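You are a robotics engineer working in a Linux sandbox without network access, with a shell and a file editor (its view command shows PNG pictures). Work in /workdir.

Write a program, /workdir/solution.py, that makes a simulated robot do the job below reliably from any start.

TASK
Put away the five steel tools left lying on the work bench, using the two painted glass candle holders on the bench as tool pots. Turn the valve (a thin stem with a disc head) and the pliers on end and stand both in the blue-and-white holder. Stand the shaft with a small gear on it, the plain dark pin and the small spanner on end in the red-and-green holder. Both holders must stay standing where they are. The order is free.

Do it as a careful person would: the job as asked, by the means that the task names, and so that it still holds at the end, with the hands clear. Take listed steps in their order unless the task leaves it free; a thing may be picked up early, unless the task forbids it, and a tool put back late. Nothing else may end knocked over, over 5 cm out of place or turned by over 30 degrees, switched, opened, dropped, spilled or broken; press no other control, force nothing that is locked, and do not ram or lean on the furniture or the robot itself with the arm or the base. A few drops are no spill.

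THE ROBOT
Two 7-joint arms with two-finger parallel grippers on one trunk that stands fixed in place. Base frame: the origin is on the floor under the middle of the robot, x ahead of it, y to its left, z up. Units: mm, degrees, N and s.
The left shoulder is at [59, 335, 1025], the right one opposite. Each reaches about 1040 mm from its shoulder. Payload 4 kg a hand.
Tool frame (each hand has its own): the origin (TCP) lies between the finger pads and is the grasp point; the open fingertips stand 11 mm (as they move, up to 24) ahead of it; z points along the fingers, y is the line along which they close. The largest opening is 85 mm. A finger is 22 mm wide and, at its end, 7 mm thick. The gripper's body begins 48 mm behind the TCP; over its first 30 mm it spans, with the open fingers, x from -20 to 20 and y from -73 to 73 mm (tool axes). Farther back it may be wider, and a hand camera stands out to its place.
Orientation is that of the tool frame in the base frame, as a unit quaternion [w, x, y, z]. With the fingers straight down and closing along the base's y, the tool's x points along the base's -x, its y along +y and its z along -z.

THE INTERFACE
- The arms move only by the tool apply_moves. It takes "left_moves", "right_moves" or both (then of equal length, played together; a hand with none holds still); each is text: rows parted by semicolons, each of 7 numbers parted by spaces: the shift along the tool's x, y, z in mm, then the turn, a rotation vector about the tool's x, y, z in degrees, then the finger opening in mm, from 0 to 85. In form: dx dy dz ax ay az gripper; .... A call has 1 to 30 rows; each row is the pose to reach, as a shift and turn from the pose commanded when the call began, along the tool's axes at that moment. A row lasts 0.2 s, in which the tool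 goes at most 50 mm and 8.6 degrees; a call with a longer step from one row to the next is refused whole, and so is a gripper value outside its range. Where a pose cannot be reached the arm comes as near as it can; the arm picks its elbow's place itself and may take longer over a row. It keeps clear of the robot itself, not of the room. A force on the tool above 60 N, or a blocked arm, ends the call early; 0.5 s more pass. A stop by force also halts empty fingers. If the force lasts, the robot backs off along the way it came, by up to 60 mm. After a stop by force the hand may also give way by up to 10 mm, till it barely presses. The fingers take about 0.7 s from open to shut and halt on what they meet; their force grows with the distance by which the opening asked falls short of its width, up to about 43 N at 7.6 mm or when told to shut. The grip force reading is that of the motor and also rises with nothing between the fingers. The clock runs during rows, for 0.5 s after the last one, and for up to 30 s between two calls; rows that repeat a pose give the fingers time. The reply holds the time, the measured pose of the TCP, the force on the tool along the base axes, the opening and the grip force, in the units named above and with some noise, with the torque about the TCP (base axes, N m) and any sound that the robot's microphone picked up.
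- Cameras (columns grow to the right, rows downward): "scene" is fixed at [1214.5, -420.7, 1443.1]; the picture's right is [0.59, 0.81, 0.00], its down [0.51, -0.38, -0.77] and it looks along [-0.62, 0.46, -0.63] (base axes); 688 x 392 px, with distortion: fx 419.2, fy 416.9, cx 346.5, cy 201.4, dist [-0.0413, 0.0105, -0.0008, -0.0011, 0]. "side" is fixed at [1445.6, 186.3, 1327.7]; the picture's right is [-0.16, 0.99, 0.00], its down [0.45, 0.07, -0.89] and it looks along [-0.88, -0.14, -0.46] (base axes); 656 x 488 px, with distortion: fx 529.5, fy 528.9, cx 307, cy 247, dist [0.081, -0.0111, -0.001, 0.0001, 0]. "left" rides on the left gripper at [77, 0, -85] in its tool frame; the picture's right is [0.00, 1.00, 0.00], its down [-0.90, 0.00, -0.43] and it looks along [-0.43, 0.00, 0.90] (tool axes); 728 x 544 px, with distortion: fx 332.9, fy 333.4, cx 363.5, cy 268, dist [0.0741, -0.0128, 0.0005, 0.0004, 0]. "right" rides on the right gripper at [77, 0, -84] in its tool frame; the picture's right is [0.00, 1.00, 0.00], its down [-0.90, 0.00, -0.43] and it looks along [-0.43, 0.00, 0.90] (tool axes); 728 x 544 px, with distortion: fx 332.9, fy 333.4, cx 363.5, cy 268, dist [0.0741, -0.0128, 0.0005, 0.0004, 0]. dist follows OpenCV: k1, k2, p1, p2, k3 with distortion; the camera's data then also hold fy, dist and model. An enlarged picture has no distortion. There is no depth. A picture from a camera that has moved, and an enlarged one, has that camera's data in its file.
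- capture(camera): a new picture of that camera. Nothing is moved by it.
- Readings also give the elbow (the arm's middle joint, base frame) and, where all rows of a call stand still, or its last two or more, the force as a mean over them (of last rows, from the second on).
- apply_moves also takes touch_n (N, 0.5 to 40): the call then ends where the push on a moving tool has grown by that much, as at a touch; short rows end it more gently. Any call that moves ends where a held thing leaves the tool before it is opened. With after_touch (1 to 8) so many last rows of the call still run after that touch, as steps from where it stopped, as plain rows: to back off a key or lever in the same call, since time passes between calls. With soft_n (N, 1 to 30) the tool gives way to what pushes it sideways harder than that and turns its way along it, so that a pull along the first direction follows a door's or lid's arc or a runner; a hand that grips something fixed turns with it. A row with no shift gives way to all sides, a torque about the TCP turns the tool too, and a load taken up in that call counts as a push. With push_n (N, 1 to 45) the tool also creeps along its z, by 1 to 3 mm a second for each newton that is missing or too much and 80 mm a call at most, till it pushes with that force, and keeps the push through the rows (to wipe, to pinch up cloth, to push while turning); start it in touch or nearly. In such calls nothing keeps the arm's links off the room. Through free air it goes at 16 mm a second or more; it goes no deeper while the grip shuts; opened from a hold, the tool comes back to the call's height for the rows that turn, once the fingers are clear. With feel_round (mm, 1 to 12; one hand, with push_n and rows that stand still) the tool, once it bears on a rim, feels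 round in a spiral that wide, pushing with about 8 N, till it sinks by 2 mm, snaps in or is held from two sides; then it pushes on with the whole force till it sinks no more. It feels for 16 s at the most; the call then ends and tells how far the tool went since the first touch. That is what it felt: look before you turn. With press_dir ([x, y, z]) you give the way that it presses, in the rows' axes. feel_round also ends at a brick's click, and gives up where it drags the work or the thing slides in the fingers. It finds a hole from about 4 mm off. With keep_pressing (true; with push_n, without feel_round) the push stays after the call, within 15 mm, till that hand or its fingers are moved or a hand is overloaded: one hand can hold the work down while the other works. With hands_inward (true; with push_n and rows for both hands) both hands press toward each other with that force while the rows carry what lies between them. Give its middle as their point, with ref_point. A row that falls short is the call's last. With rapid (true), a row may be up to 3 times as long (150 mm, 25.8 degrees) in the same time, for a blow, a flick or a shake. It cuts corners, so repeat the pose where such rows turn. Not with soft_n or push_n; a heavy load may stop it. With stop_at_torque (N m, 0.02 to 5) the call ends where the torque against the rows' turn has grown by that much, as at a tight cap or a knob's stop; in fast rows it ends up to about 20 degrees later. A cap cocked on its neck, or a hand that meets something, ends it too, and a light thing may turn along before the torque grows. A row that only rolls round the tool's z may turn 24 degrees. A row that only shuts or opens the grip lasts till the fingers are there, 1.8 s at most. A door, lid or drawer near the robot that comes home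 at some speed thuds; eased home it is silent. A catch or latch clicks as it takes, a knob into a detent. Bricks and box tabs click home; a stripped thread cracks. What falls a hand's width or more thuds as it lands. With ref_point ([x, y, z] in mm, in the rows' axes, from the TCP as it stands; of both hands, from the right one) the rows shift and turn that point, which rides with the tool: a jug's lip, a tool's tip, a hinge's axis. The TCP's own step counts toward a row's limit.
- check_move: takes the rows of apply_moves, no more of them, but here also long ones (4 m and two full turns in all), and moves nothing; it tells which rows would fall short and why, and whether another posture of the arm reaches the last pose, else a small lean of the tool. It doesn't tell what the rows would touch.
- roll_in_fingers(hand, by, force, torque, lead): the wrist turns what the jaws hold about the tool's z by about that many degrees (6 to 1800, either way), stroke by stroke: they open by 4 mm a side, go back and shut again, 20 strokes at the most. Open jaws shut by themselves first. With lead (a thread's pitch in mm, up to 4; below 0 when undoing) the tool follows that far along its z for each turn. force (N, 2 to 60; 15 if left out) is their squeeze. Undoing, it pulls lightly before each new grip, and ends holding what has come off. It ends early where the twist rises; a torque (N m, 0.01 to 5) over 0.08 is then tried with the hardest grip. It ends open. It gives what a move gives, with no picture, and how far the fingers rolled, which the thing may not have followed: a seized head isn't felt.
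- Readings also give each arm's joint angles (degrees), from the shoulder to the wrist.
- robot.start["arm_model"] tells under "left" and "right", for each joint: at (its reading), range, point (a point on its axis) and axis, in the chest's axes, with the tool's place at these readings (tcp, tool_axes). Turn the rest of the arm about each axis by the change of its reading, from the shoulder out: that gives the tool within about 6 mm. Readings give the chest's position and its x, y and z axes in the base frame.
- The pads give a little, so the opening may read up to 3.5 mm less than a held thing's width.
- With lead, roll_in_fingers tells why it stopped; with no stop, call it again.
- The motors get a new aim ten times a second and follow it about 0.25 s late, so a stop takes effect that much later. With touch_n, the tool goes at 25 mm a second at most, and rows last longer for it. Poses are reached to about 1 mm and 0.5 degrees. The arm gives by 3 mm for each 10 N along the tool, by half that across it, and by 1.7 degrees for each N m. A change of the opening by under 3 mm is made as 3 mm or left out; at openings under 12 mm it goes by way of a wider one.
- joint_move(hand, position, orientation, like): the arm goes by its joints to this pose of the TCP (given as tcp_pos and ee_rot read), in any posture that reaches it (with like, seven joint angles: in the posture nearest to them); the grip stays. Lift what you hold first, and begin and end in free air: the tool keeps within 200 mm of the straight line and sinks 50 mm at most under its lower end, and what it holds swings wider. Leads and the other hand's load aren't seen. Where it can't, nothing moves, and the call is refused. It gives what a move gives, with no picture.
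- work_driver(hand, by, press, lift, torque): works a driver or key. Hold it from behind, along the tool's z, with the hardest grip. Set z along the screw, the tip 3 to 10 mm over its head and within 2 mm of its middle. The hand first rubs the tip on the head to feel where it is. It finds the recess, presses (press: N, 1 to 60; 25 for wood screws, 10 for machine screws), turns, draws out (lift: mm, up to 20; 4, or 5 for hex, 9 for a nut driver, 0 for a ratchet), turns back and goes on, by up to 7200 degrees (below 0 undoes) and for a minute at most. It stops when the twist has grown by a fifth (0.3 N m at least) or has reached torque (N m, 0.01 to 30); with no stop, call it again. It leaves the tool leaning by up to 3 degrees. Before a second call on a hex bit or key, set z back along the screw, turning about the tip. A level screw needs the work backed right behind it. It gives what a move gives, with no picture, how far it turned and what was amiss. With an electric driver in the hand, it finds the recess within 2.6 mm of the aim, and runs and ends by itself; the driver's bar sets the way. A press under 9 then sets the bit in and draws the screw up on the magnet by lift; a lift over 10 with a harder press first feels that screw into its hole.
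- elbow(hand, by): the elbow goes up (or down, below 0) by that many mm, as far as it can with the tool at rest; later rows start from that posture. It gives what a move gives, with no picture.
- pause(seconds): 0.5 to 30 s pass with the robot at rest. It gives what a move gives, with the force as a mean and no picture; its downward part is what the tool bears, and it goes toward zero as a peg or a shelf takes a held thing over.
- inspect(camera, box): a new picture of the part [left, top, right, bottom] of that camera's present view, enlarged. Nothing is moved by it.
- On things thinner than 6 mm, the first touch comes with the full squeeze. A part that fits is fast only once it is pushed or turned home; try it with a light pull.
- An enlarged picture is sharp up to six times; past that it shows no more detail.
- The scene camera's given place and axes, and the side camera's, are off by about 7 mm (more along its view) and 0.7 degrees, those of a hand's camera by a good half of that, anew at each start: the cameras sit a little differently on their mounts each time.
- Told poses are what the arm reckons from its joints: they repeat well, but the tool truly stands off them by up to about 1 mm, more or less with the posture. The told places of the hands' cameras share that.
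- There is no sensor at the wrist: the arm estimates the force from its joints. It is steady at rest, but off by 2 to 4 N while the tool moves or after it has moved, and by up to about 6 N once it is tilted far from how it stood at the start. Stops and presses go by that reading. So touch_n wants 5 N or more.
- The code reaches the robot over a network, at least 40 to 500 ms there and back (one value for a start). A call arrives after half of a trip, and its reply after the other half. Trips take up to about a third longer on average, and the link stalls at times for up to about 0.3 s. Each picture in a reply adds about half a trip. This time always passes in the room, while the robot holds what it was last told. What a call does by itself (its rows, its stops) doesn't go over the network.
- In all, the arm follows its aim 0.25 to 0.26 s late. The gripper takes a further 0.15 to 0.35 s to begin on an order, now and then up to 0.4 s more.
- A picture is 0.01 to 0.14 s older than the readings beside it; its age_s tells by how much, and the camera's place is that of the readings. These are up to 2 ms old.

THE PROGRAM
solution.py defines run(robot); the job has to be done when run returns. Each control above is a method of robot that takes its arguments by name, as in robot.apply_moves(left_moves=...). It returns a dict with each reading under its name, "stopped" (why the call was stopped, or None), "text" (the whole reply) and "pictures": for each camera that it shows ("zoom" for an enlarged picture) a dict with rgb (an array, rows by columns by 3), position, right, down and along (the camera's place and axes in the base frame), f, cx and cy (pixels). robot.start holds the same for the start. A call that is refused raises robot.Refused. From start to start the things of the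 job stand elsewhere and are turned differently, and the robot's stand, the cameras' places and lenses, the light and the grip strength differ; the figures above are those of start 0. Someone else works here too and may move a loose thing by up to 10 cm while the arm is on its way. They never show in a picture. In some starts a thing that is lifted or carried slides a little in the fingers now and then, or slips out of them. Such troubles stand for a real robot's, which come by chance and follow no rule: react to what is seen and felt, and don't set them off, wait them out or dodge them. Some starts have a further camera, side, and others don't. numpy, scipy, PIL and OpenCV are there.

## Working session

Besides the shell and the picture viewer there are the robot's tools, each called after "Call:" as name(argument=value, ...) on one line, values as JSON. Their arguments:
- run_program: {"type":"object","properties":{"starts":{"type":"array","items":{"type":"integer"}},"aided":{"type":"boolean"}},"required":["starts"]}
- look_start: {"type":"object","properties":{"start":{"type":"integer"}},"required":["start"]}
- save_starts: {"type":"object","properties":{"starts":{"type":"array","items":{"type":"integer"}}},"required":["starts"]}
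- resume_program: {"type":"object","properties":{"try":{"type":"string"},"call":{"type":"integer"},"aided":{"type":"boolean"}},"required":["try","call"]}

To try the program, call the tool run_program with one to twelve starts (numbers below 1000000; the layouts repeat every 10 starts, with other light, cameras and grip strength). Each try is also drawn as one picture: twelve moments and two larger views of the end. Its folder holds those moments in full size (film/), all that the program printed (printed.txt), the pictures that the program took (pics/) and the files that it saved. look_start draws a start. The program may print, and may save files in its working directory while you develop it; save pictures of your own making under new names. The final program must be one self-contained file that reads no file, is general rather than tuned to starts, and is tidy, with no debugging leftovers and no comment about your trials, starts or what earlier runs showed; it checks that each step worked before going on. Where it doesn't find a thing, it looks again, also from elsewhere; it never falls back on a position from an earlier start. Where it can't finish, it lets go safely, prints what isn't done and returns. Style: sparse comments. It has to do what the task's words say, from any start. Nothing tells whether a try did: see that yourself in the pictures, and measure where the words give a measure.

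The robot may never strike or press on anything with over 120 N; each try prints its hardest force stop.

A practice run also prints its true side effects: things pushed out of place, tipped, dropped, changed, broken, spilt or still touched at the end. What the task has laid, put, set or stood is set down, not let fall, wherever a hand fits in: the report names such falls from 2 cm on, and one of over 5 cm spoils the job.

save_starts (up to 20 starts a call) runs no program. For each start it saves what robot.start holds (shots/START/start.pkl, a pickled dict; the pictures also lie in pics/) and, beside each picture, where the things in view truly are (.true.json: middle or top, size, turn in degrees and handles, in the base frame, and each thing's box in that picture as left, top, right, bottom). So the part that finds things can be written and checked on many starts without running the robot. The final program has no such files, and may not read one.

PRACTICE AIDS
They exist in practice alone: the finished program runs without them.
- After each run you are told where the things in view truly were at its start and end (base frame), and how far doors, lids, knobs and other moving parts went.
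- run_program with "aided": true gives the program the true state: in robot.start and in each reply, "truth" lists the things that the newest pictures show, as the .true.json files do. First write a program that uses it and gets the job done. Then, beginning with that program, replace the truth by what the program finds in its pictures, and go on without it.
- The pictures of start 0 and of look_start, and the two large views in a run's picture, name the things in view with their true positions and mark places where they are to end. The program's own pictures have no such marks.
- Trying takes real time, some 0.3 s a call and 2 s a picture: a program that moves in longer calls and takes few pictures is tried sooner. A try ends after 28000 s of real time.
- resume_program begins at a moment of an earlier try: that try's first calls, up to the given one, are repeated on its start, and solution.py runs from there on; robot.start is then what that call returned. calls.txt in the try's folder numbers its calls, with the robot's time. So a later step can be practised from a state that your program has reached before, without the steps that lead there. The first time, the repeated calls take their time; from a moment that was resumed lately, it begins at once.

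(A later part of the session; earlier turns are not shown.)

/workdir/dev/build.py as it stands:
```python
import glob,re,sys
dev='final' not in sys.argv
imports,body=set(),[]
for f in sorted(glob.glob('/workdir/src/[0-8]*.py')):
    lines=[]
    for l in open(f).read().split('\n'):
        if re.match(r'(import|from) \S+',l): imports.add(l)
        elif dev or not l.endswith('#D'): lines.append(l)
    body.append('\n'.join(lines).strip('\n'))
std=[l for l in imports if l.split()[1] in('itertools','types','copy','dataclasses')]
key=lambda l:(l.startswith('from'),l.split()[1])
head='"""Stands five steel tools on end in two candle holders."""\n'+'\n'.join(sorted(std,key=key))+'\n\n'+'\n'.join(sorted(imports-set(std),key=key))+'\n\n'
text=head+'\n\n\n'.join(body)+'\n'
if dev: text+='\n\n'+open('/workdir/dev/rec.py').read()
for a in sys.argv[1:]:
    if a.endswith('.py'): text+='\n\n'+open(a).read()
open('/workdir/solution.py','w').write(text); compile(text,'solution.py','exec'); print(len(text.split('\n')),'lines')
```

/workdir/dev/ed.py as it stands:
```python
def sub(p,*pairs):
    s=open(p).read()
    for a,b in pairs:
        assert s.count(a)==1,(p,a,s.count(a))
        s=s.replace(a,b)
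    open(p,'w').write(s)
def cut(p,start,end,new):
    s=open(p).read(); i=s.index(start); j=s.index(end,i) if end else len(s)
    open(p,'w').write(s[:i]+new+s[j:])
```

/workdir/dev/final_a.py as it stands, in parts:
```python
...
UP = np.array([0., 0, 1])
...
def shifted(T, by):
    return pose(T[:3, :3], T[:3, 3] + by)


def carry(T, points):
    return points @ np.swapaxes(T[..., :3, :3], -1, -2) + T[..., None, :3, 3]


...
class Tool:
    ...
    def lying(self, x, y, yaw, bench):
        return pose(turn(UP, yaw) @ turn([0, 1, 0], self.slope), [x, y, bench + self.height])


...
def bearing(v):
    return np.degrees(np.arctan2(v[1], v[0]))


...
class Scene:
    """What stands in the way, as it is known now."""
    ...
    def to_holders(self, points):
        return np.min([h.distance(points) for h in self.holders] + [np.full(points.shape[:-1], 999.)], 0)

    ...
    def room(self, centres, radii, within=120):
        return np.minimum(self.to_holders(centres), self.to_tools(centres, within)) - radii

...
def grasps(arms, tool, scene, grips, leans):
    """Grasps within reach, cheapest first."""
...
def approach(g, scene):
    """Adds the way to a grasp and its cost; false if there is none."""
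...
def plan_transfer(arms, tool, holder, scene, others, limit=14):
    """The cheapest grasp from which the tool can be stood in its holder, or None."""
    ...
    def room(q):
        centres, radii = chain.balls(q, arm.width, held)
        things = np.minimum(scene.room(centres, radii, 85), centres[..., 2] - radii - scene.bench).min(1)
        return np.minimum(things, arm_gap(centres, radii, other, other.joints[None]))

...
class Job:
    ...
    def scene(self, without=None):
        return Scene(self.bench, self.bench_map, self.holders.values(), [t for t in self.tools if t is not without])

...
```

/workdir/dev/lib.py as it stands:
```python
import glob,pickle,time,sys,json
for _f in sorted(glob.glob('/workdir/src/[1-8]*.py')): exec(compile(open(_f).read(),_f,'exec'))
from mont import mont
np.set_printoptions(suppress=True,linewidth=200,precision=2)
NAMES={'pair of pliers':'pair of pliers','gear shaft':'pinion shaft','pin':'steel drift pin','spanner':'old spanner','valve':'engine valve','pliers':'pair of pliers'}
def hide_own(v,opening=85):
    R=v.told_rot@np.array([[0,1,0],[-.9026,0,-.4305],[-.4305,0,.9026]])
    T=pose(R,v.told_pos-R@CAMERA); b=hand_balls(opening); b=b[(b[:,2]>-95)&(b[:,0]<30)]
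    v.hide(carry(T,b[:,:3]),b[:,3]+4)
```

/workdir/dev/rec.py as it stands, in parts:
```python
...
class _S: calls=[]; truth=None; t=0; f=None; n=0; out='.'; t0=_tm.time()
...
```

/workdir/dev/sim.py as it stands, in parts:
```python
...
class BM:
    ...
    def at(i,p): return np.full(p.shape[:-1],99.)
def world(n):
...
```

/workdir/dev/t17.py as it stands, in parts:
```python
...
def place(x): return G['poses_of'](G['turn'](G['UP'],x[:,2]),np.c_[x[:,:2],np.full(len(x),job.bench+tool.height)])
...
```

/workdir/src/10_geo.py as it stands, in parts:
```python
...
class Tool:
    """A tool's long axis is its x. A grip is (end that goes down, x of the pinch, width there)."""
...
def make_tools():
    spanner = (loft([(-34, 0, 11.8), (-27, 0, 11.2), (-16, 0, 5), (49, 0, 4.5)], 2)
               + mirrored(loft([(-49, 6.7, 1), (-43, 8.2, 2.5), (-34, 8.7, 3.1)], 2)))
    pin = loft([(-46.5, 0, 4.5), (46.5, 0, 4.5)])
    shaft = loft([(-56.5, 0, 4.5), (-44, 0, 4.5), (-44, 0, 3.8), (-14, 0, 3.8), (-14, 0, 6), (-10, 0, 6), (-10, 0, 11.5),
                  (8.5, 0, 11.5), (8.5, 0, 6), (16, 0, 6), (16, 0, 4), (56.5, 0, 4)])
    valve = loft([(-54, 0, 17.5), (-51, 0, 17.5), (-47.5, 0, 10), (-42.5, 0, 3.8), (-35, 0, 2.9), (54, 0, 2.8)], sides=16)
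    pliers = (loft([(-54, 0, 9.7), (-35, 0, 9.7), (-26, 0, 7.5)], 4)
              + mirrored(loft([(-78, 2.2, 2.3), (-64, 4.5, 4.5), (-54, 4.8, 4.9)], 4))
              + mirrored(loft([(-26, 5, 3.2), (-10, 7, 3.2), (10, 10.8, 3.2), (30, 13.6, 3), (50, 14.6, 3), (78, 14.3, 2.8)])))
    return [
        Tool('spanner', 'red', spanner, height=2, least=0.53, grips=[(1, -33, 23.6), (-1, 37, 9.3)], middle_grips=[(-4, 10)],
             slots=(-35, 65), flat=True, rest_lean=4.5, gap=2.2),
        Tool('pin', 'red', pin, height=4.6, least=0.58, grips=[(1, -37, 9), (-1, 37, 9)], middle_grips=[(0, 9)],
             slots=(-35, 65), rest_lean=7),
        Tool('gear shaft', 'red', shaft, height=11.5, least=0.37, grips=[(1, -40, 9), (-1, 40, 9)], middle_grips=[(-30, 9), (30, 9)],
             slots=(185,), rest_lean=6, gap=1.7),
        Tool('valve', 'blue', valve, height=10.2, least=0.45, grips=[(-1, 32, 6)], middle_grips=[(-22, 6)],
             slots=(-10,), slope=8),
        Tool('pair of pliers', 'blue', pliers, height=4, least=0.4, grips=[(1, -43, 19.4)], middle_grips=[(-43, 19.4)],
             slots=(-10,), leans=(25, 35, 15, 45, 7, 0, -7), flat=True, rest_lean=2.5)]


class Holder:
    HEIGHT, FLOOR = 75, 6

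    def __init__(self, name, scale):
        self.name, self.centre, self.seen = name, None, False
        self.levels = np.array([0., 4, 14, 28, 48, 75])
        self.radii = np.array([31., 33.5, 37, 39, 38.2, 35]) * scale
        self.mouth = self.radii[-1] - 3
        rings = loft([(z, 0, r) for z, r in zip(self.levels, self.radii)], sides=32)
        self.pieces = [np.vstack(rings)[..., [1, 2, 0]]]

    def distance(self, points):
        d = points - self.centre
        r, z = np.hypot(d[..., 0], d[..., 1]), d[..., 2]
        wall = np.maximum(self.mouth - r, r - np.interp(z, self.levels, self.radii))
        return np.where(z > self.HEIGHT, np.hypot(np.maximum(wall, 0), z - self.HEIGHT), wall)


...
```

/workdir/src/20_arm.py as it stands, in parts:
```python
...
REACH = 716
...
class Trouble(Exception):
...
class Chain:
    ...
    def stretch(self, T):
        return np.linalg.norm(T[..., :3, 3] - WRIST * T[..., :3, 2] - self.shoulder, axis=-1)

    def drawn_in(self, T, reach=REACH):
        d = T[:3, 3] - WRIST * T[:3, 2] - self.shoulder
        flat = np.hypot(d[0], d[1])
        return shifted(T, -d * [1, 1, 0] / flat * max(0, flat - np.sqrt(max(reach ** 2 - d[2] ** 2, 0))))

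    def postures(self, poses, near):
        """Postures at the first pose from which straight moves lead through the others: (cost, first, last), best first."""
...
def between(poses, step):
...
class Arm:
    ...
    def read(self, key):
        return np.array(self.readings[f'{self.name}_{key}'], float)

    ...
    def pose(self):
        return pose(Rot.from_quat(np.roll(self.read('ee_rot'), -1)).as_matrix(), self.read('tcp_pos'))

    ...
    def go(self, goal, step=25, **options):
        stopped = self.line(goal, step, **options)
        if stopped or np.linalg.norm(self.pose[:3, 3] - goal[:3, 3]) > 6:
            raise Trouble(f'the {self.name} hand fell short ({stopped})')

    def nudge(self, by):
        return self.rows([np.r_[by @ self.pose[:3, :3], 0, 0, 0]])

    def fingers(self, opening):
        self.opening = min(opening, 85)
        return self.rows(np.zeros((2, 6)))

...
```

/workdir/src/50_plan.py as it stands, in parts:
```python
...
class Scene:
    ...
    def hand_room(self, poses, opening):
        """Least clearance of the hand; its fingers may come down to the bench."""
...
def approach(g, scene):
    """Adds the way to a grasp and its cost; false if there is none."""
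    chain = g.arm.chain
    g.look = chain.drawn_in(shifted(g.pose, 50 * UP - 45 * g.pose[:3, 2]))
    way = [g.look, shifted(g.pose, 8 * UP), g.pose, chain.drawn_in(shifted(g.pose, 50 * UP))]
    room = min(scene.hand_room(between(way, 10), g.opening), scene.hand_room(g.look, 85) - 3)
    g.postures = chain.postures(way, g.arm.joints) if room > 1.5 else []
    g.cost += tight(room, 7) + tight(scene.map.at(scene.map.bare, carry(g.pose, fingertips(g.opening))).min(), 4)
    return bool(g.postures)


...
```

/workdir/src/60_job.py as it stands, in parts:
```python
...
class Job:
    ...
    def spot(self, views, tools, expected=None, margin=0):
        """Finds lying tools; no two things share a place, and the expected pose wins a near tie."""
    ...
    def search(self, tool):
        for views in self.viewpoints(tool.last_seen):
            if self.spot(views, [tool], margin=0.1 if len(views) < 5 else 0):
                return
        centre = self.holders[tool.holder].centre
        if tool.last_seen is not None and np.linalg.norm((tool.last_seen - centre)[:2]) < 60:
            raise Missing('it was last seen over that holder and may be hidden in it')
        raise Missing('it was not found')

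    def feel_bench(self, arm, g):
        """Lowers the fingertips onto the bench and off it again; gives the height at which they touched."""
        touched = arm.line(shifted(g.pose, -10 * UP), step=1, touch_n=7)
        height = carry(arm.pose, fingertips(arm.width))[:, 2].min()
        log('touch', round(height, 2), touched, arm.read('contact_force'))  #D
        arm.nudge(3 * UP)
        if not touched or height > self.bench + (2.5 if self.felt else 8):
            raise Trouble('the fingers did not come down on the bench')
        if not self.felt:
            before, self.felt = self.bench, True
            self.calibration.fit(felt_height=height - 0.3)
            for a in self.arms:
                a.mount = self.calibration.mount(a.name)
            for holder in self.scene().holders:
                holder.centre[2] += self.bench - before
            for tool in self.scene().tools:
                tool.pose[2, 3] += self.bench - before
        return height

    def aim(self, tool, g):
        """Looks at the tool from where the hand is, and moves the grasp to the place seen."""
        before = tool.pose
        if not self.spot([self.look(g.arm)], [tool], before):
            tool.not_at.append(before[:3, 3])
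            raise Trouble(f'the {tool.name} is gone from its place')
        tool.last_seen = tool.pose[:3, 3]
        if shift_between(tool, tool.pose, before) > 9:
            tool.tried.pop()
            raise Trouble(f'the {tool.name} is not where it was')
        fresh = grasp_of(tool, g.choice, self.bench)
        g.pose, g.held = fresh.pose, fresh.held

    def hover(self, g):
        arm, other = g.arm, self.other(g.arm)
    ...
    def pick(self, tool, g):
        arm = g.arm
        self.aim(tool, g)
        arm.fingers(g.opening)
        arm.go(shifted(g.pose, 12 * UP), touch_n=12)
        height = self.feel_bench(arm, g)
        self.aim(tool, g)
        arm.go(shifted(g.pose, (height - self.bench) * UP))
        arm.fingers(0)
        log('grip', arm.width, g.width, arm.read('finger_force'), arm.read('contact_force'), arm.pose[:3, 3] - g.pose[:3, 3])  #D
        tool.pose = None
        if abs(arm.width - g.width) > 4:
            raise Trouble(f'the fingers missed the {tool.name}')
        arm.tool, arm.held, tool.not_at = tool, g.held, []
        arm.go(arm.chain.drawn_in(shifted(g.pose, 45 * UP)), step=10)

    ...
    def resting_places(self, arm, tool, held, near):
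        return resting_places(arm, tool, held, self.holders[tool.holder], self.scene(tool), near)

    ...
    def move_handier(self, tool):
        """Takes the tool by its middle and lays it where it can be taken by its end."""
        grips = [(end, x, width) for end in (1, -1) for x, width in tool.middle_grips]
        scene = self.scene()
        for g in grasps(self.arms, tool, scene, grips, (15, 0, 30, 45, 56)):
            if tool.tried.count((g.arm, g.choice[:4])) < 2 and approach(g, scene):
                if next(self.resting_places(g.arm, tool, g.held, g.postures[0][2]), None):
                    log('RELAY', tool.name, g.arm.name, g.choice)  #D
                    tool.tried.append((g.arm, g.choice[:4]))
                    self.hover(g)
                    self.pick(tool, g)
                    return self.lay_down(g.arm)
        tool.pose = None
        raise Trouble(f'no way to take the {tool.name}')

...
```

View /tmp/m.png

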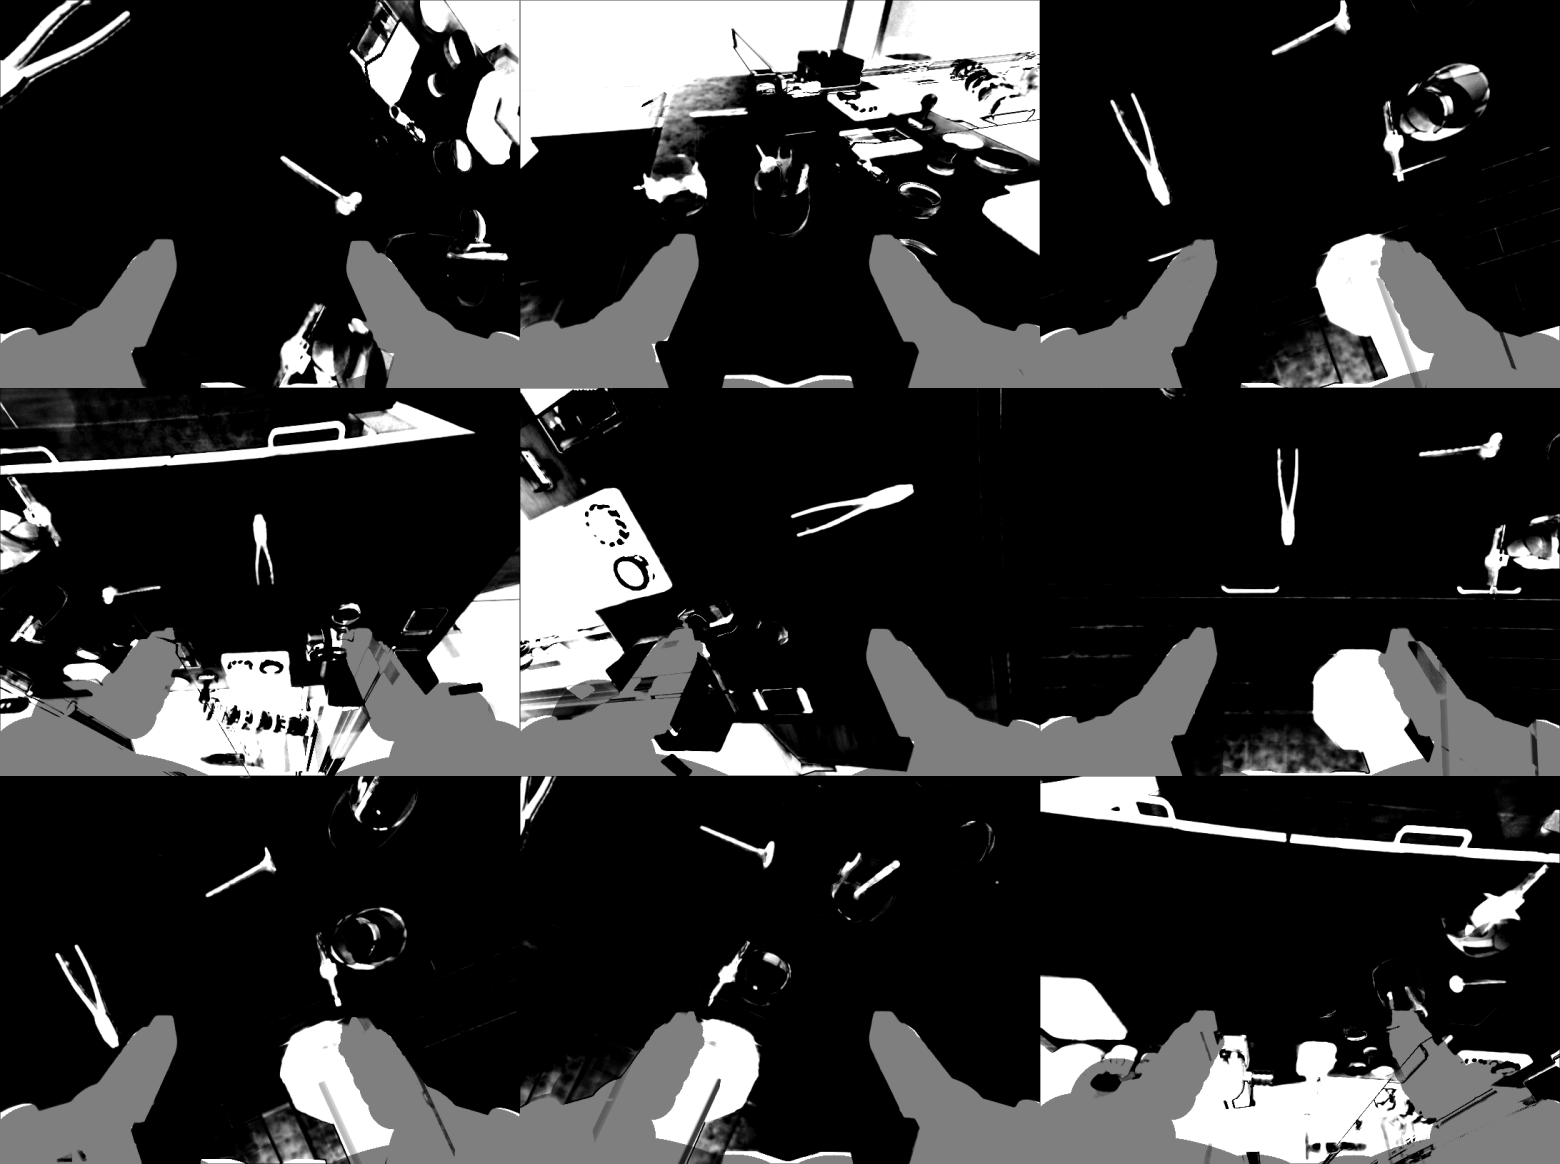

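```bash
cd /workdir && python3 - <<'E'
exec(open('dev/ed.py').read())
sub('src/60_job.py',
("""            if self.spot(views, [tool], margin=0.1 if len(views) < 5 else 0):
                return
""","""            if (self.spot(views, [tool], margin=0.1 if len(views) < 5 else 0)
                    or any(self.spot([view], [tool], margin=0.1) for view in views[0 if len(views) == 2 else -1:])):
                return
        if len(tool.not_at) < 3 and self.spot(views, [tool], margin=-0.1):
            return
"""),
("""        arm.nudge(3 * UP)
        if not touched or height""","""        arm.nudge(3 * UP)
        if self.felt and not touched and self.bench_map.at(self.bench_map.top, g.pose[:3, 3]) < 30:
            return self.bench
        if not touched or height"""),
('''and moves the grasp to the place seen."""''','''and moves the grasp to the place seen; false if it is not seen."""'''),
("""            tool.not_at.append(before[:3, 3])
            raise Trouble(f'the {tool.name} is gone from its place')
""","""            log('UNSEEN')  #D
            return False
"""),
("""        g.pose, g.held = fresh.pose, fresh.held
""","""        g.pose, g.held = fresh.pose, fresh.held
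        return True
"""),
("""        arm = g.arm
        self.aim(tool, g)
        arm.fingers(g.opening)
""","""        arm, place = g.arm, tool.pose[:3, 3]
        if not self.aim(tool, g):
            tool.not_at.append(place)
            raise Trouble(f'the {tool.name} is gone from its place')
        arm.fingers(g.opening)
"""),
("""        self.aim(tool, g)
        arm.go(shifted(g.pose, (height""","""        self.aim(tool, g)  # In the hand's shadow the tool may not show; the width of the grip tells then.
        arm.go(shifted(g.pose, (height"""))
E
cat > dev/t19.py <<'E'
import sys; sys.path.insert(0,'/workdir/dev')
from sim import *
from multiprocessing import Pool
def log(*a): pass
def one(seed):
    rng=np.random.default_rng(seed); n=seed%10
    rd,arms,H,tools=world(n); k=rng.integers(5); x0=tools[0].pose[0,3]-671
    for t in tools[:k]:
        sc=Scene(800,BM,H.values(),tools); ot=Scene(800,BM,H.values(),[x for x in tools if x is not t])
        g=plan_transfer(arms,t,H[t.holder],sc,ot); t.pose=g.place.tool_pose; t.stored=True
    t=tools[k]; h=H[t.holder]; p0=t.pose[:2,3].copy()
    ot=Scene(800,BM,H.values(),[x for x in tools if x is not t])
    while True:
        p=p0+rng.random()*(h.centre[:2]-p0)+rng.normal(size=2)*60
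        t.pose=t.lying(*p,rng.uniform(0,360),800)
        if p[0]>570+x0 and ot.room(carry(t.pose,t.points),0).min()>0 and np.linalg.norm(p-H['red'].centre[:2])>40 and np.linalg.norm(p-H['blue'].centre[:2])>40: break
    sc=Scene(800,BM,H.values(),tools); t0=time.time()
    g=plan_transfer(arms,t,h,sc,ot); how='direct'
    if g is None:
        how='NONE'; grips=[(end,x,w) for end in(1,-1) for x,w in t.middle_grips]; gs=grasps(arms,t,sc,grips,(15,0,30,45,56))
        if not gs: how='NOREACH'
        for g in gs:
            if approach(g,sc):
                if next(resting_places(g.arm,t,g.held,h,ot,g.postures[0][2]),None): how='relay'; break
                how='NOREST'
    return seed,t.name,how,t.pose[:2,3].round(),round(bearing(t.pose[:,0])),round(float(ot.to_holders(carry(t.pose,t.points)).min())),round(time.time()-t0)
if __name__=='__main__':
    R=Pool(4).map(one,range(int(sys.argv[1])))
    import collections; print(collections.Counter(r[2] for r in R)); print(collections.Counter((r[1],r[2]) for r in R))
    for r in R:
        if r[2][0]=='N': print(*r)
    print('slowest',max(r[-1] for r in R))
E
nproc; time OMP_NUM_THREADS=1 python3 dev/t19.py 200
```

```text
2
Counter({'direct': 170, 'relay': 16, 'NONE': 13, 'NOREACH': 1})
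Counter({('gear shaft', 'direct'): 45, ('pair of pliers', 'direct'): 38, ('spanner', 'direct'): 31, ('valve', 'direct'): 30, ('pin', 'direct'): 26, ('valve', 'relay'): 11, ('pin', 'NONE'): 5, ('spanner', 'NONE'): 3, ('pair of pliers', 'relay'): 3, ('pair of pliers', 'NONE'): 2, ('valve', 'NONE'): 2, ('spanner', 'relay'): 1, ('spanner', 'NOREACH'): 1, ('gear shaft', 'NONE'): 1, ('gear shaft', 'relay'): 1})
11 spanner NONE [ 893. -246.] -121 6 0
18 pair of pliers NONE [732.  10.] -11 13 1
38 pin NONE [ 794. -316.] -24 23 1
101 pin NONE [ 944. -179.] -10 42 1
104 valve NONE [799. -10.] -128 12 1
105 pin NONE [ 883. -132.] 143 46 1
108 spanner NOREACH [ 869. -319.] 86 43 0
124 pair of pliers NONE [582. -11.] -124 8 1
126 pin NONE [729. -10.] 44 10 1
131 gear shaft NONE [ 826. -179.] -131 7 2
172 pin NONE [ 794. -316.] 171 6 1
175 valve NONE [767. -31.] 40 14 1
186 spanner NONE [ 826. -111.] -140 0 0
191 spanner NONE [ 885. -268.] -147 10 0
slowest 5
real	3m16.051s
user	5m53.966s
sys	0m7.783s
```

```bash
cd /workdir && python3 - <<'E'
exec(open('dev/ed.py').read())
sub('src/50_plan.py',
("""    g.look = chain.drawn_in(shifted(g.pose, 50 * UP - 45 * g.pose[:3, 2]))
    way = [g.look, shifted(g.pose, 8 * UP), g.pose, chain.drawn_in(shifted(g.pose, 50 * UP))]
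    room = min(scene.hand_room(between(way, 10), g.opening), scene.hand_room(g.look, 85) - 3)
""","""    for height, back in ((50, 45), (100, 20)):
        g.look = chain.drawn_in(shifted(g.pose, height * UP - back * g.pose[:3, 2]))
        way = [g.look, shifted(g.pose, 8 * UP), g.pose, chain.drawn_in(shifted(g.pose, 50 * UP))]
        room = min(scene.hand_room(between(way, 10), g.opening), scene.hand_room(g.look, 85) - 3)
        if room > 3:
            break
"""))
sub('src/10_geo.py',("middle_grips=[(-4, 10)]","middle_grips=[(-4, 10), (18, 9.5), (37, 9.3), (-33, 23.6)]"),
("middle_grips=[(0, 9)]","middle_grips=[(0, 9), (-20, 9), (20, 9), (-37, 9), (37, 9)]"),
("middle_grips=[(-30, 9), (30, 9)]","middle_grips=[(-30, 9), (30, 9), (-47, 9), (47, 9)]"),
("middle_grips=[(-22, 6)]","middle_grips=[(-22, 6), (10, 6), (40, 6)]"),
("middle_grips=[(-43, 19.4)]","middle_grips=[(-43, 19.4), (50, 35)]"))
E
sed -i 's/R=Pool(4).map(one,range(int(sys.argv\[1\])))/R=Pool(2).map(one,range(int(sys.argv[1])) if len(sys.argv)==2 else map(int,sys.argv[1:]))/' dev/t19.py; time OMP_NUM_THREADS=1 python3 dev/t19.py 11 18 38 101 104 105 108 124 126 131 172 175 186 191
```

```text
Counter({'relay': 9, 'NONE': 4, 'NOREACH': 1})
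Counter({('pin', 'relay'): 5, ('spanner', 'NONE'): 2, ('pair of pliers', 'relay'): 2, ('valve', 'NONE'): 1, ('spanner', 'NOREACH'): 1, ('gear shaft', 'NONE'): 1, ('valve', 'relay'): 1, ('spanner', 'relay'): 1})
11 spanner NONE [ 893. -246.] -121 6 0
104 valve NONE [799. -10.] -128 12 2
108 spanner NOREACH [ 869. -319.] 86 43 0
131 gear shaft NONE [ 826. -179.] -131 7 2
191 spanner NONE [ 885. -268.] -147 10 0
slowest 2
real	0m12.746s
user	0m21.367s
sys	0m0.212s
```

```bash
cd /workdir && python3 - <<'E'
exec(open('dev/ed.py').read())
s=open('src/10_geo.py').read().replace('middle_grips','spare_grips'); open('src/10_geo.py','w').write(s)
cut('src/10_geo.py',"        Tool('spanner'","\n\nclass Holder","""        Tool('spanner', 'red', spanner, height=2, least=0.53, grips=[(1, -33, 23.6), (-1, 37, 9.3)],
             spare_grips=[(-4, 10), (18, 9.5), (-33, 23.6), (37, 9.3)], slots=(-35, 65), flat=True, rest_lean=4.5, gap=2.2),
        Tool('pin', 'red', pin, height=4.6, least=0.58, grips=[(1, -37, 9), (-1, 37, 9)],
             spare_grips=[(x, 9) for x in (0, -20, 20, -37, 37)], slots=(-35, 65), rest_lean=7),
        Tool('gear shaft', 'red', shaft, height=11.5, least=0.37, grips=[(1, -40, 9), (-1, 40, 9)],
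             spare_grips=[(x, 9) for x in (-30, 30, -47, 47)], slots=(185,), rest_lean=6, gap=1.7),
        Tool('valve', 'blue', valve, height=10.2, least=0.45, grips=[(-1, 32, 6)],
             spare_grips=[(x, 6) for x in (-22, 10, 40)], slots=(-10,), slope=8),
        Tool('pair of pliers', 'blue', pliers, height=4, least=0.4, grips=[(1, -43, 19.4)],
             spare_grips=[(-43, 19.4), (50, 35)], slots=(-10,), leans=(25, 35, 15, 45, 7, 0, -7), flat=True, rest_lean=2.5)]
""")
sub('src/60_job.py',('''        """Takes the tool by its middle and lays it where it can be taken by its end."""
        grips = [(end, x, width) for end in (1, -1) for x, width in tool.spare_grips]
        scene = self.scene()
        for g in grasps(self.arms, tool, scene, grips, (15, 0, 30, 45, 56)):
''','''        """Takes the tool in any way and lays it where it can be taken for standing."""
        scene = self.scene()
        for g in (g for grip in tool.spare_grips for g in grasps(self.arms, tool, scene, [(1, *grip), (-1, *grip)], (15, 0, 30, 45, 56))):
'''))
E
sed -i 's/middle_grips/spare_grips/' dev/t19.py
cat > dev/e7.py <<'E'
# practice only: lay every tool down gently in an odd pose, forget it, then do the job
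_put_away=Job.put_away; _rest=resting_places
def odd_places(arm,tool,held,holder,scene,near):
    rng=_S.rng; from_tool=np.linalg.inv(held); n=0
    for _ in range(3000):
        p=tool.last_seen[:2]+rng.uniform(0.3,1.1)*(holder.centre[:2]-tool.last_seen[:2])+rng.normal(size=2)*55
        T=tool.lying(*p,rng.uniform(0,360),scene.bench)
        if (T@from_tool)[2,2]>0: T=T@np.diag([1.,-1,-1,1])
        P=T@from_tool; pts=carry(T,tool.points)
        if arm.chain.stretch(P)>REACH or scene.room(pts,0).min()<7 or scene.map.at(scene.map.bare,pts).min()<3 or scene.map.at(scene.map.top,T[:3,3])<35: continue
        if min(np.linalg.norm(p-h.centre[:2]) for h in scene.holders)<45: continue
        way=[arm.chain.drawn_in(shifted(P,110*UP)),P]
        if scene.hand_room(between(way,10),50)>5:
            po=arm.chain.postures(way,near)
            if po: yield T,way,po
def put_away(self,tool):
    global resting_places
    if not hasattr(_S,'rng'): _S.rng=np.random.default_rng(int(abs(self.calibration.x[0])*1e6)); _S.odd=set()
    if tool.name not in _S.odd and tool.pose is not None:
        _S.odd.add(tool.name); resting_places=odd_places
        try: log('ODD'); self.move_handier(tool)
        finally: resting_places=_rest
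    return _put_away(self,tool)
Job.put_away=put_away
E
python3 dev/build.py dev/e7.py
```

```text
1545 lines
Traceback (most recent call last):
  File "<stdin>", line 14, in <module>
  File "<string>", line 4, in sub
AssertionError: ('src/60_job.py', '        """Takes the tool by its middle and lays it where it can be taken by its end."""\n        grips = [(end, x, width) for end in (1, -1) for x, width in tool.spare_grips]\n        scene = self.scene()\n        for g in grasps(self.arms, tool, scene, grips, (15, 0, 30, 45, 56)):\n', 0)
```

Call:
run_program(starts=[150,151,152,153,154,155,156,157], aided=true)

```text
start 150: the program ran to its end; ended at 37 s after 18 calls; force stops 0; side effects: none; picture: runs/020_start150/film.png
truly, at the start (base frame, mm): engine valve middle [822.0, 153.0, 810.0], turned 32.0 degrees; candle holder top [706.0, 33.0, 806.0], turned 123.0 degrees; pinion shaft middle [714.0, 300.0, 812.0], turned -90.0 degrees; candle holder top [834.0, -175.0, 806.0], turned -142.0 degrees; steel drift pin middle [783.0, -300.0, 805.0], turned -90.0 degrees; old spanner middle [721.0, -200.0, 802.0], turned -90.0 degrees; pair of pliers middle [752.0, 423.0, 804.0], turned -90.0 degrees; painted candle holder middle [706.0, 33.0, 837.0], turned -175.0 degrees; pliers handle middle [738.0, 415.0, 805.0], turned to -0.0 degrees (shut 0.0, open 28.0)
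truly, at the end (base frame, mm): engine valve middle [822.0, 153.0, 810.0], turned 32.0 degrees; candle holder top [706.0, 33.0, 806.0], turned 123.0 degrees; pinion shaft middle [714.0, 300.0, 812.0], turned -90.0 degrees; candle holder top [834.0, -175.0, 806.0], turned -142.0 degrees; steel drift pin middle [783.0, -300.0, 805.0], turned -90.0 degrees; old spanner middle [721.0, -200.0, 802.0], turned -90.0 degrees; pair of pliers middle [752.0, 423.0, 804.0], turned -90.0 degrees; pliers handle middle [738.0, 415.0, 805.0], turned to -0.0 degrees (shut 0.0, open 28.0)
truly, parts that move: pliers handle turns from 0 (shut) to 28 (open) degrees: -0 at the start, -0 to -0 on the way, -0 at the end; brown fob key ring turns from -120 (shut) to 120 (open) degrees: -0.1 at the start, -0.1 to -0.1 on the way, -0.1 at the end; tag drawer slides from 0 (shut) to 320 (open) mm: 0 at the start, 0 to 0 on the way, 0 at the end; burnisher switch turns from 0 (shut) to 60 (open) degrees: 0 at the start, 0 to 0 on the way, 0 at the end; press lever turns from 0 (shut) to 63 (open) degrees: -0 at the start, -0 to -0 on the way, -0 at the end; burnishing wheel turns from 0 (shut) to 360 (open) degrees: -0 at the start, -0 to -0 on the way, -0 at the end; strap drawer slides from 0 (shut) to 320 (open) mm: 0 at the start, 0 to 0 on the way, 0 at the end
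ution.py", line 1541, in put_away
    try: log('ODD'); self.move_handier(tool)
                     ~~~~~~~~~~~~~~~~~^^^^^^
  File "solution.py", line 1373, in move_handier
    grips = [(end, x, width) for end in (1, -1) for x, width in tool.middle_grips]
                                                                ^^^^^^^^^^^^^^^^^
AttributeError: 'Tool' object has no attribute 'middle_grips'

start 151: the program ran to its end; ended at 46 s after 18 calls; force stops 0; side effects: none; picture: runs/020_start151/film.png
truly, at the start (base frame, mm): engine valve middle [822.0, 103.0, 810.0], turned 32.0 degrees; candle holder top [773.0, -92.0, 806.0], turned -179.0 degrees; pinion shaft middle [714.0, 250.0, 812.0], turned -90.0 degrees; candle holder top [846.0, -234.0, 806.0], turned -128.0 degrees; steel drift pin middle [783.0, -350.0, 805.0], turned -90.0 degrees; old spanner middle [721.0, -250.0, 802.0], turned -90.0 degrees; pair of pliers middle [752.0, 373.0, 804.0], turned -90.0 degrees; painted candle holder middle [773.0, -92.0, 837.0], turned -117.0 degrees; painted candle holder middle [846.0, -234.0, 837.0], turned -58.0 degrees
truly, at the end (base frame, mm): engine valve middle [822.0, 103.0, 810.0], turned 32.0 degrees; candle holder top [773.0, -92.0, 806.0], turned -179.0 degrees; pinion shaft middle [714.0, 250.0, 812.0], turned -90.0 degrees; candle holder top [846.0, -234.0, 806.0], turned -128.0 degrees; steel drift pin middle [783.0, -350.0, 805.0], turned -90.0 degrees; old spanner middle [721.0, -250.0, 802.0], turned -90.0 degrees; pair of pliers middle [752.0, 373.0, 804.0], turned -90.0 degrees; pliers handle middle [738.0, 365.0, 805.0], turned to -0.0 degrees (shut 0.0, open 28.0)
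truly, parts that move: pliers handle turns from 0 (shut) to 28 (open) degrees: -0 at the start, -0 to -0 on the way, -0 at the end; tag drawer slides from 0 (shut) to 320 (open) mm: 0 at the start, 0 to 0 on the way, 0 at the end; press lever turns from 0 (shut) to 63 (open) degrees: -0 at the start, -0 to -0 on the way, -0 at the end; burnisher switch turns from 0 (shut) to 60 (open) degrees: 0 at the start, 0 to 0 on the way, 0 at the end; brown fob key ring turns from -120 (shut) to 120 (open) degrees: -0.1 at the start, -0.1 to -0.1 on the way, -0.1 at the end; strap drawer slides from 0 (shut) to 320 (open) mm: 0 at the start, 0 to 0 on the way, 0 at the end
ution.py", line 1541, in put_away
    try: log('ODD'); self.move_handier(tool)
                     ~~~~~~~~~~~~~~~~~^^^^^^
  File "solution.py", line 1373, in move_handier
    grips = [(end, x, width) for end in (1, -1) for x, width in tool.middle_grips]
                                                                ^^^^^^^^^^^^^^^^^
AttributeError: 'Tool' object has no attribute 'middle_grips'

start 152: the program ran to its end; ended at 44 s after 18 calls; force stops 0; side effects: none; picture: runs/020_start152/film.png
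truly, at the start (base frame, mm): engine valve middle [722.0, 104.0, 810.0], turned 32.0 degrees; candle holder top [633.0, -45.0, 806.0], turned -123.0 degrees; pinion shaft middle [614.0, 250.0, 812.0], turned -90.0 degrees; candle holder top [733.0, -266.0, 806.0], turned -125.0 degrees; steel drift pin middle [683.0, -350.0, 805.0], turned -90.0 degrees; old spanner middle [621.0, -250.0, 802.0], turned -90.0 degrees; pair of pliers middle [652.0, 373.0, 804.0], turned -90.0 degrees; painted candle holder middle [633.0, -45.0, 837.0], turned -60.0 degrees; pliers handle middle [638.0, 365.0, 805.0], turned to -0.0 degrees (shut 0.0, open 28.0); painted candle holder middle [733.0, -266.0, 837.0], turned -55.0 degrees
truly, at the end (base frame, mm): engine valve middle [722.0, 104.0, 810.0], turned 32.0 degrees; candle holder top [633.0, -45.0, 806.0], turned -123.0 degrees; pinion shaft middle [614.0, 250.0, 812.0], turned -90.0 degrees; candle holder top [733.0, -266.0, 806.0], turned -125.0 degrees; steel drift pin middle [683.0, -350.0, 805.0], turned -90.0 degrees; old spanner middle [621.0, -250.0, 802.0], turned -90.0 degrees; pair of pliers middle [652.0, 373.0, 804.0], turned -90.0 degrees; pliers handle middle [638.0, 365.0, 805.0], turned to -0.0 degrees (shut 0.0, open 28.0); painted candle holder middle [733.0, -266.0, 837.0], turned -55.0 degrees
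truly, parts that move: pliers handle turns from 0 (shut) to 28 (open) degrees: -0 at the start, -0 to -0 on the way, -0 at the end; press lever turns from 0 (shut) to 63 (open) degrees: -0 at the start, -0 to -0 on the way, -0 at the end; burnishing wheel turns from 0 (shut) to 360 (open) degrees: -0 at the start, -0 to -0 on the way, -0 at the end; burnisher switch turns from 0 (shut) to 60 (open) degrees: 0 at the start, 0 to 0 on the way, 0 at the end; press ram slides from 0 (shut) to 30 (open) mm: 0 at the start, 0 to 0 on the way, 0 at the end; brown fob key ring turns from -120 (shut) to 120 (open) degrees: -0.1 at the start, -0.1 to -0.1 on the way, -0.1 at the end; brown fob rivet slides from 0 (shut) to 3 (open) mm: 0 at the start, 0 to 0 on the way, 0 at the end; teal fob key ring turns from -120 (shut) to 120 (open) degrees: -0.1 at the start, -0.1 to -0.1 on the way, -0.1 at the end
ution.py", line 1541, in put_away
    try: log('ODD'); self.move_handier(tool)
                     ~~~~~~~~~~~~~~~~~^^^^^^
  File "solution.py", line 1373, in move_handier
    grips = [(end, x, width) for end in (1, -1) for x, width in tool.middle_grips]
                                                                ^^^^^^^^^^^^^^^^^
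AttributeError: 'Tool' object has no attribute 'middle_grips'

start 153: the program ran to its end; ended at 41 s after 18 calls; force stops 0; side effects: none; picture: runs/020_start153/film.png
truly, at the start (base frame, mm): engine valve middle [772.0, 154.0, 810.0], turned 32.0 degrees; candle holder top [642.0, 28.0, 806.0], turned -87.0 degrees; pinion shaft middle [664.0, 300.0, 812.0], turned -90.0 degrees; candle holder top [794.0, -161.0, 806.0], turned 53.0 degrees; steel drift pin middle [733.0, -300.0, 805.0], turned -90.0 degrees; old spanner middle [671.0, -200.0, 802.0], turned -90.0 degrees; pair of pliers middle [702.0, 423.0, 804.0], turned -90.0 degrees; painted candle holder middle [642.0, 28.0, 837.0], turned -25.0 degrees; pliers handle middle [688.0, 415.0, 805.0], turned to -0.0 degrees (shut 0.0, open 28.0)
truly, at the end (base frame, mm): engine valve middle [772.0, 154.0, 810.0], turned 32.0 degrees; candle holder top [642.0, 28.0, 806.0], turned -87.0 degrees; pinion shaft middle [664.0, 300.0, 812.0], turned -90.0 degrees; candle holder top [794.0, -161.0, 806.0], turned 53.0 degrees; steel drift pin middle [733.0, -300.0, 805.0], turned -90.0 degrees; old spanner middle [671.0, -200.0, 802.0], turned -90.0 degrees; pair of pliers middle [702.0, 423.0, 804.0], turned -90.0 degrees; pliers handle middle [688.0, 415.0, 805.0], turned to -0.0 degrees (shut 0.0, open 28.0)
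truly, parts that move: pliers handle turns from 0 (shut) to 28 (open) degrees: -0 at the start, -0 to -0 on the way, -0 at the end; brown fob key ring turns from -120 (shut) to 120 (open) degrees: -0.1 at the start, -0.1 to -0.1 on the way, -0.1 at the end; brown fob rivet slides from 0 (shut) to 3 (open) mm: 0 at the start, 0 to 0 on the way, 0 at the end; burnisher switch turns from 0 (shut) to 60 (open) degrees: 0 at the start, 0 to 0 on the way, 0 at the end; press lever turns from 0 (shut) to 63 (open) degrees: -0 at the start, -0 to -0 on the way, -0 at the end; strap drawer slides from 0 (shut) to 320 (open) mm: 0 at the start, 0 to 0 on the way, 0 at the end; teal fob key ring turns from -120 (shut) to 120 (open) degrees: -0.1 at the start, -0.1 to -0.1 on the way, -0.1 at the end
ution.py", line 1541, in put_away
    try: log('ODD'); self.move_handier(tool)
                     ~~~~~~~~~~~~~~~~~^^^^^^
  File "solution.py", line 1373, in move_handier
    grips = [(end, x, width) for end in (1, -1) for x, width in tool.middle_grips]
                                                                ^^^^^^^^^^^^^^^^^
AttributeError: 'Tool' object has no attribute 'middle_grips'

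start 154: the program ran to its end; ended at 38 s after 18 calls; force stops 0; side effects: none; picture: runs/020_start154/film.png
truly, at the start (base frame, mm): engine valve middle [772.0, 104.0, 810.0], turned 32.0 degrees; candle holder top [634.0, -25.0, 806.0], turned 169.0 degrees; pinion shaft middle [664.0, 250.0, 812.0], turned -90.0 degrees; candle holder top [797.0, -91.0, 806.0], turned -87.0 degrees; steel drift pin middle [733.0, -350.0, 805.0], turned -90.0 degrees; old spanner middle [671.0, -250.0, 802.0], turned -90.0 degrees; pair of pliers middle [702.0, 373.0, 804.0], turned -90.0 degrees; painted candle holder middle [634.0, -25.0, 837.0], turned -129.0 degrees; pliers handle middle [688.0, 365.0, 805.0], turned to -0.0 degrees (shut 0.0, open 28.0)
truly, at the end (base frame, mm): engine valve middle [772.0, 104.0, 810.0], turned 32.0 degrees; candle holder top [634.0, -25.0, 806.0], turned 169.0 degrees; pinion shaft middle [664.0, 250.0, 812.0], turned -90.0 degrees; candle holder top [797.0, -91.0, 806.0], turned -87.0 degrees; steel drift pin middle [733.0, -350.0, 805.0], turned -90.0 degrees; old spanner middle [671.0, -250.0, 802.0], turned -90.0 degrees; pair of pliers middle [702.0, 373.0, 804.0], turned -90.0 degrees; pliers handle middle [688.0, 365.0, 805.0], turned to -0.0 degrees (shut 0.0, open 28.0)
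truly, parts that move: pliers handle turns from 0 (shut) to 28 (open) degrees: -0 at the start, -0 to -0 on the way, -0 at the end; tag drawer slides from 0 (shut) to 320 (open) mm: 0 at the start, 0 to 0 on the way, 0 at the end; brown fob key ring turns from -120 (shut) to 120 (open) degrees: -0.1 at the start, -0.1 to -0.1 on the way, -0.1 at the end; press lever turns from 0 (shut) to 63 (open) degrees: -0 at the start, -0 to -0 on the way, -0 at the end; burnishing wheel turns from 0 (shut) to 360 (open) degrees: -0 at the start, -0 to -0 on the way, -0 at the end; burnisher switch turns from 0 (shut) to 60 (open) degrees: 0 at the start, 0 to 0 on the way, 0 at the end; brown fob rivet slides from 0 (shut) to 3 (open) mm: 0 at the start, 0 to 0 on the way, 0 at the end; teal fob rivet slides from 0 (shut) to 3 (open) mm: 0 at the start, 0 to 0 on the way, 0 at the end
ution.py", line 1541, in put_away
    try: log('ODD'); self.move_handier(tool)
                     ~~~~~~~~~~~~~~~~~^^^^^^
  File "solution.py", line 1373, in move_handier
    grips = [(end, x, width) for end in (1, -1) for x, width in tool.middle_grips]
                                                                ^^^^^^^^^^^^^^^^^
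AttributeError: 'Tool' object has no attribute 'middle_grips'

start 155: the program ran to its end; ended at 40 s after 18 calls; force stops 0; side effects: none; picture: runs/020_start155/film.png
truly, at the start (base frame, mm): engine valve middle [772.0, 54.0, 810.0], turned 32.0 degrees; candle holder top [622.0, -62.0, 806.0], turned -175.0 degrees; pinion shaft middle [664.0, 200.0, 812.0], turned -90.0 degrees; candle holder top [764.0, -126.0, 806.0], turned 98.0 degrees; steel drift pin middle [733.0, -400.0, 805.0], turned -90.0 degrees; old spanner middle [671.0, -300.0, 802.0], turned -90.0 degrees; pair of pliers middle [702.0, 323.0, 804.0], turned -90.0 degrees; painted candle holder middle [622.0, -62.0, 837.0], turned -113.0 degrees; pliers handle middle [688.0, 315.0, 805.0], turned to -0.0 degrees (shut 0.0, open 28.0); painted candle holder middle [764.0, -126.0, 837.0], turned 167.0 degrees
truly, at the end (base frame, mm): engine valve middle [772.0, 54.0, 810.0], turned 32.0 degrees; candle holder top [622.0, -62.0, 806.0], turned -175.0 degrees; pinion shaft middle [664.0, 200.0, 812.0], turned -90.0 degrees; candle holder top [764.0, -126.0, 806.0], turned 98.0 degrees; steel drift pin middle [733.0, -400.0, 805.0], turned -90.0 degrees; old spanner middle [671.0, -300.0, 802.0], turned -90.0 degrees; pair of pliers middle [702.0, 323.0, 804.0], turned -90.0 degrees; pliers handle middle [688.0, 315.0, 805.0], turned to -0.0 degrees (shut 0.0, open 28.0)
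truly, parts that move: pliers handle turns from 0 (shut) to 28 (open) degrees: -0 at the start, -0 to -0 on the way, -0 at the end; tag drawer slides from 0 (shut) to 320 (open) mm: 0 at the start, 0 to 0 on the way, 0 at the end; press lever turns from 0 (shut) to 63 (open) degrees: -0 at the start, -0 to -0 on the way, -0 at the end; burnishing wheel turns from 0 (shut) to 360 (open) degrees: -0 at the start, -0 to -0 on the way, -0 at the end; brown fob key ring turns from -120 (shut) to 120 (open) degrees: -0.1 at the start, -0.1 to -0.1 on the way, -0.1 at the end; teal fob key ring turns from -120 (shut) to 120 (open) degrees: -0.1 at the start, -0.1 to -0.1 on the way, -0.1 at the end; strap drawer slides from 0 (shut) to 320 (open) mm: 0 at the start, 0 to 0 on the way, 0 at the end; brown fob rivet slides from 0 (shut) to 3 (open) mm: 0 at the start, 0 to 0 on the way, 0 at the end
ution.py", line 1541, in put_away
    try: log('ODD'); self.move_handier(tool)
                     ~~~~~~~~~~~~~~~~~^^^^^^
  File "solution.py", line 1373, in move_handier
    grips = [(end, x, width) for end in (1, -1) for x, width in tool.middle_grips]
                                                                ^^^^^^^^^^^^^^^^^
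AttributeError: 'Tool' object has no attribute 'middle_grips'

start 156: the program ran to its end; ended at 42 s after 18 calls; force stops 0; side effects: none; picture: runs/020_start156/film.png
truly, at the start (base frame, mm): engine valve middle [772.0, 104.0, 810.0], turned 32.0 degrees; candle holder top [676.0, 6.0, 806.0], turned -136.0 degrees; pinion shaft middle [664.0, 250.0, 812.0], turned -90.0 degrees; candle holder top [770.0, -137.0, 806.0], turned 39.0 degrees; steel drift pin middle [733.0, -350.0, 805.0], turned -90.0 degrees; old spanner middle [671.0, -250.0, 802.0], turned -90.0 degrees; pair of pliers middle [702.0, 373.0, 804.0], turned -90.0 degrees; painted candle holder middle [676.0, 6.0, 837.0], turned -74.0 degrees; pliers handle middle [688.0, 365.0, 805.0], turned to -0.0 degrees (shut 0.0, open 28.0)
truly, at the end (base frame, mm): engine valve middle [772.0, 104.0, 810.0], turned 32.0 degrees; candle holder top [676.0, 6.0, 806.0], turned -136.0 degrees; pinion shaft middle [664.0, 250.0, 812.0], turned -90.0 degrees; candle holder top [770.0, -137.0, 806.0], turned 39.0 degrees; steel drift pin middle [733.0, -350.0, 805.0], turned -90.0 degrees; old spanner middle [671.0, -250.0, 802.0], turned -90.0 degrees; pair of pliers middle [702.0, 373.0, 804.0], turned -90.0 degrees; pliers handle middle [688.0, 365.0, 805.0], turned to -0.0 degrees (shut 0.0, open 28.0)
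truly, parts that move: pliers handle turns from 0 (shut) to 28 (open) degrees: -0 at the start, -0 to -0 on the way, -0 at the end; tag drawer slides from 0 (shut) to 320 (open) mm: 0 at the start, 0 to 0 on the way, 0 at the end; brown fob key ring turns from -120 (shut) to 120 (open) degrees: -0.1 at the start, -0.1 to -0.1 on the way, -0.1 at the end; press lever turns from 0 (shut) to 63 (open) degrees: -0 at the start, -0 to -0 on the way, -0 at the end; burnishing wheel turns from 0 (shut) to 360 (open) degrees: -0 at the start, -0 to -0 on the way, -0 at the end; burnisher switch turns from 0 (shut) to 60 (open) degrees: 0 at the start, 0 to 0 on the way, 0 at the end; teal fob key ring turns from -120 (shut) to 120 (open) degrees: -0.1 at the start, -0.1 to -0.1 on the way, -0.1 at the end; teal fob rivet slides from 0 (shut) to 3 (open) mm: 0 at the start, 0 to 0 on the way, 0 at the end
ution.py", line 1541, in put_away
    try: log('ODD'); self.move_handier(tool)
                     ~~~~~~~~~~~~~~~~~^^^^^^
  File "solution.py", line 1373, in move_handier
    grips = [(end, x, width) for end in (1, -1) for x, width in tool.middle_grips]
                                                                ^^^^^^^^^^^^^^^^^
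AttributeError: 'Tool' object has no attribute 'middle_grips'

start 157: the program ran to its end; ended at 40 s after 18 calls; force stops 0; side effects: none; picture: runs/020_start157/film.png
truly, at the start (base frame, mm): engine valve middle [722.0, 54.0, 810.0], turned 32.0 degrees; candle holder top [721.0, -152.0, 806.0], turned -88.0 degrees; pinion shaft middle [614.0, 200.0, 812.0], turned -90.0 degrees; candle holder top [750.0, -298.0, 806.0], turned 32.0 degrees; steel drift pin middle [683.0, -400.0, 805.0], turned -90.0 degrees; old spanner middle [621.0, -300.0, 802.0], turned -90.0 degrees; pair of pliers middle [652.0, 323.0, 804.0], turned -90.0 degrees; pliers handle middle [638.0, 315.0, 805.0], turned to -0.0 degrees (shut 0.0, open 28.0); painted candle holder middle [750.0, -298.0, 837.0], turned 102.0 degrees; painted candle holder middle [721.0, -152.0, 837.0], turned -26.0 degrees; care card middle [835.0, 78.0, 801.0], turned -90.0 degrees; brown fob key ring middle [850.0, -18.0, 803.0], turned to -0.1 degrees (shut -120.0, open 120.0)
truly, at the end (base frame, mm): engine valve middle [722.0, 54.0, 810.0], turned 32.0 degrees; candle holder top [721.0, -152.0, 806.0], turned -88.0 degrees; pinion shaft middle [614.0, 200.0, 812.0], turned -90.0 degrees; candle holder top [750.0, -298.0, 806.0], turned 32.0 degrees; steel drift pin middle [683.0, -400.0, 805.0], turned -90.0 degrees; old spanner middle [621.0, -300.0, 802.0], turned -90.0 degrees; pair of pliers middle [652.0, 323.0, 804.0], turned -90.0 degrees; pliers handle middle [638.0, 315.0, 805.0], turned to -0.0 degrees (shut 0.0, open 28.0); painted candle holder middle [750.0, -298.0, 837.0], turned 102.0 degrees; painted candle holder middle [721.0, -152.0, 837.0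], turned -26.0 degrees
truly, parts that move: pliers handle turns from 0 (shut) to 28 (open) degrees: -0 at the start, -0 to -0 on the way, -0 at the end; brown fob key ring turns from -120 (shut) to 120 (open) degrees: -0.1 at the start, -0.1 to -0.1 on the way, -0.1 at the end; tag drawer slides from 0 (shut) to 320 (open) mm: 0 at the start, 0 to 0 on the way, 0 at the end; press lever turns from 0 (shut) to 63 (open) degrees: -0 at the start, -0 to -0 on the way, -0 at the end; burnishing wheel turns from 0 (shut) to 360 (open) degrees: -0 at the start, -0 to -0 on the way, -0 at the end; press ram slides from 0 (shut) to 30 (open) mm: 0 at the start, 0 to 0 on the way, 0 at the end; brown fob rivet slides from 0 (shut) to 3 (open) mm: 0 at the start, 0 to 0 on the way, 0 at the end; teal fob key ring turns from -120 (shut) to 120 (open) degrees: -0.1 at the start, -0.1 to -0.1 on the way, -0.1 at the end
ution.py", line 1541, in put_away
    try: log('ODD'); self.move_handier(tool)
                     ~~~~~~~~~~~~~~~~~^^^^^^
  File "solution.py", line 1373, in move_handier
    grips = [(end, x, width) for end in (1, -1) for x, width in tool.middle_grips]
                                                                ^^^^^^^^^^^^^^^^^
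AttributeError: 'Tool' object has no attribute 'middle_grips'
```

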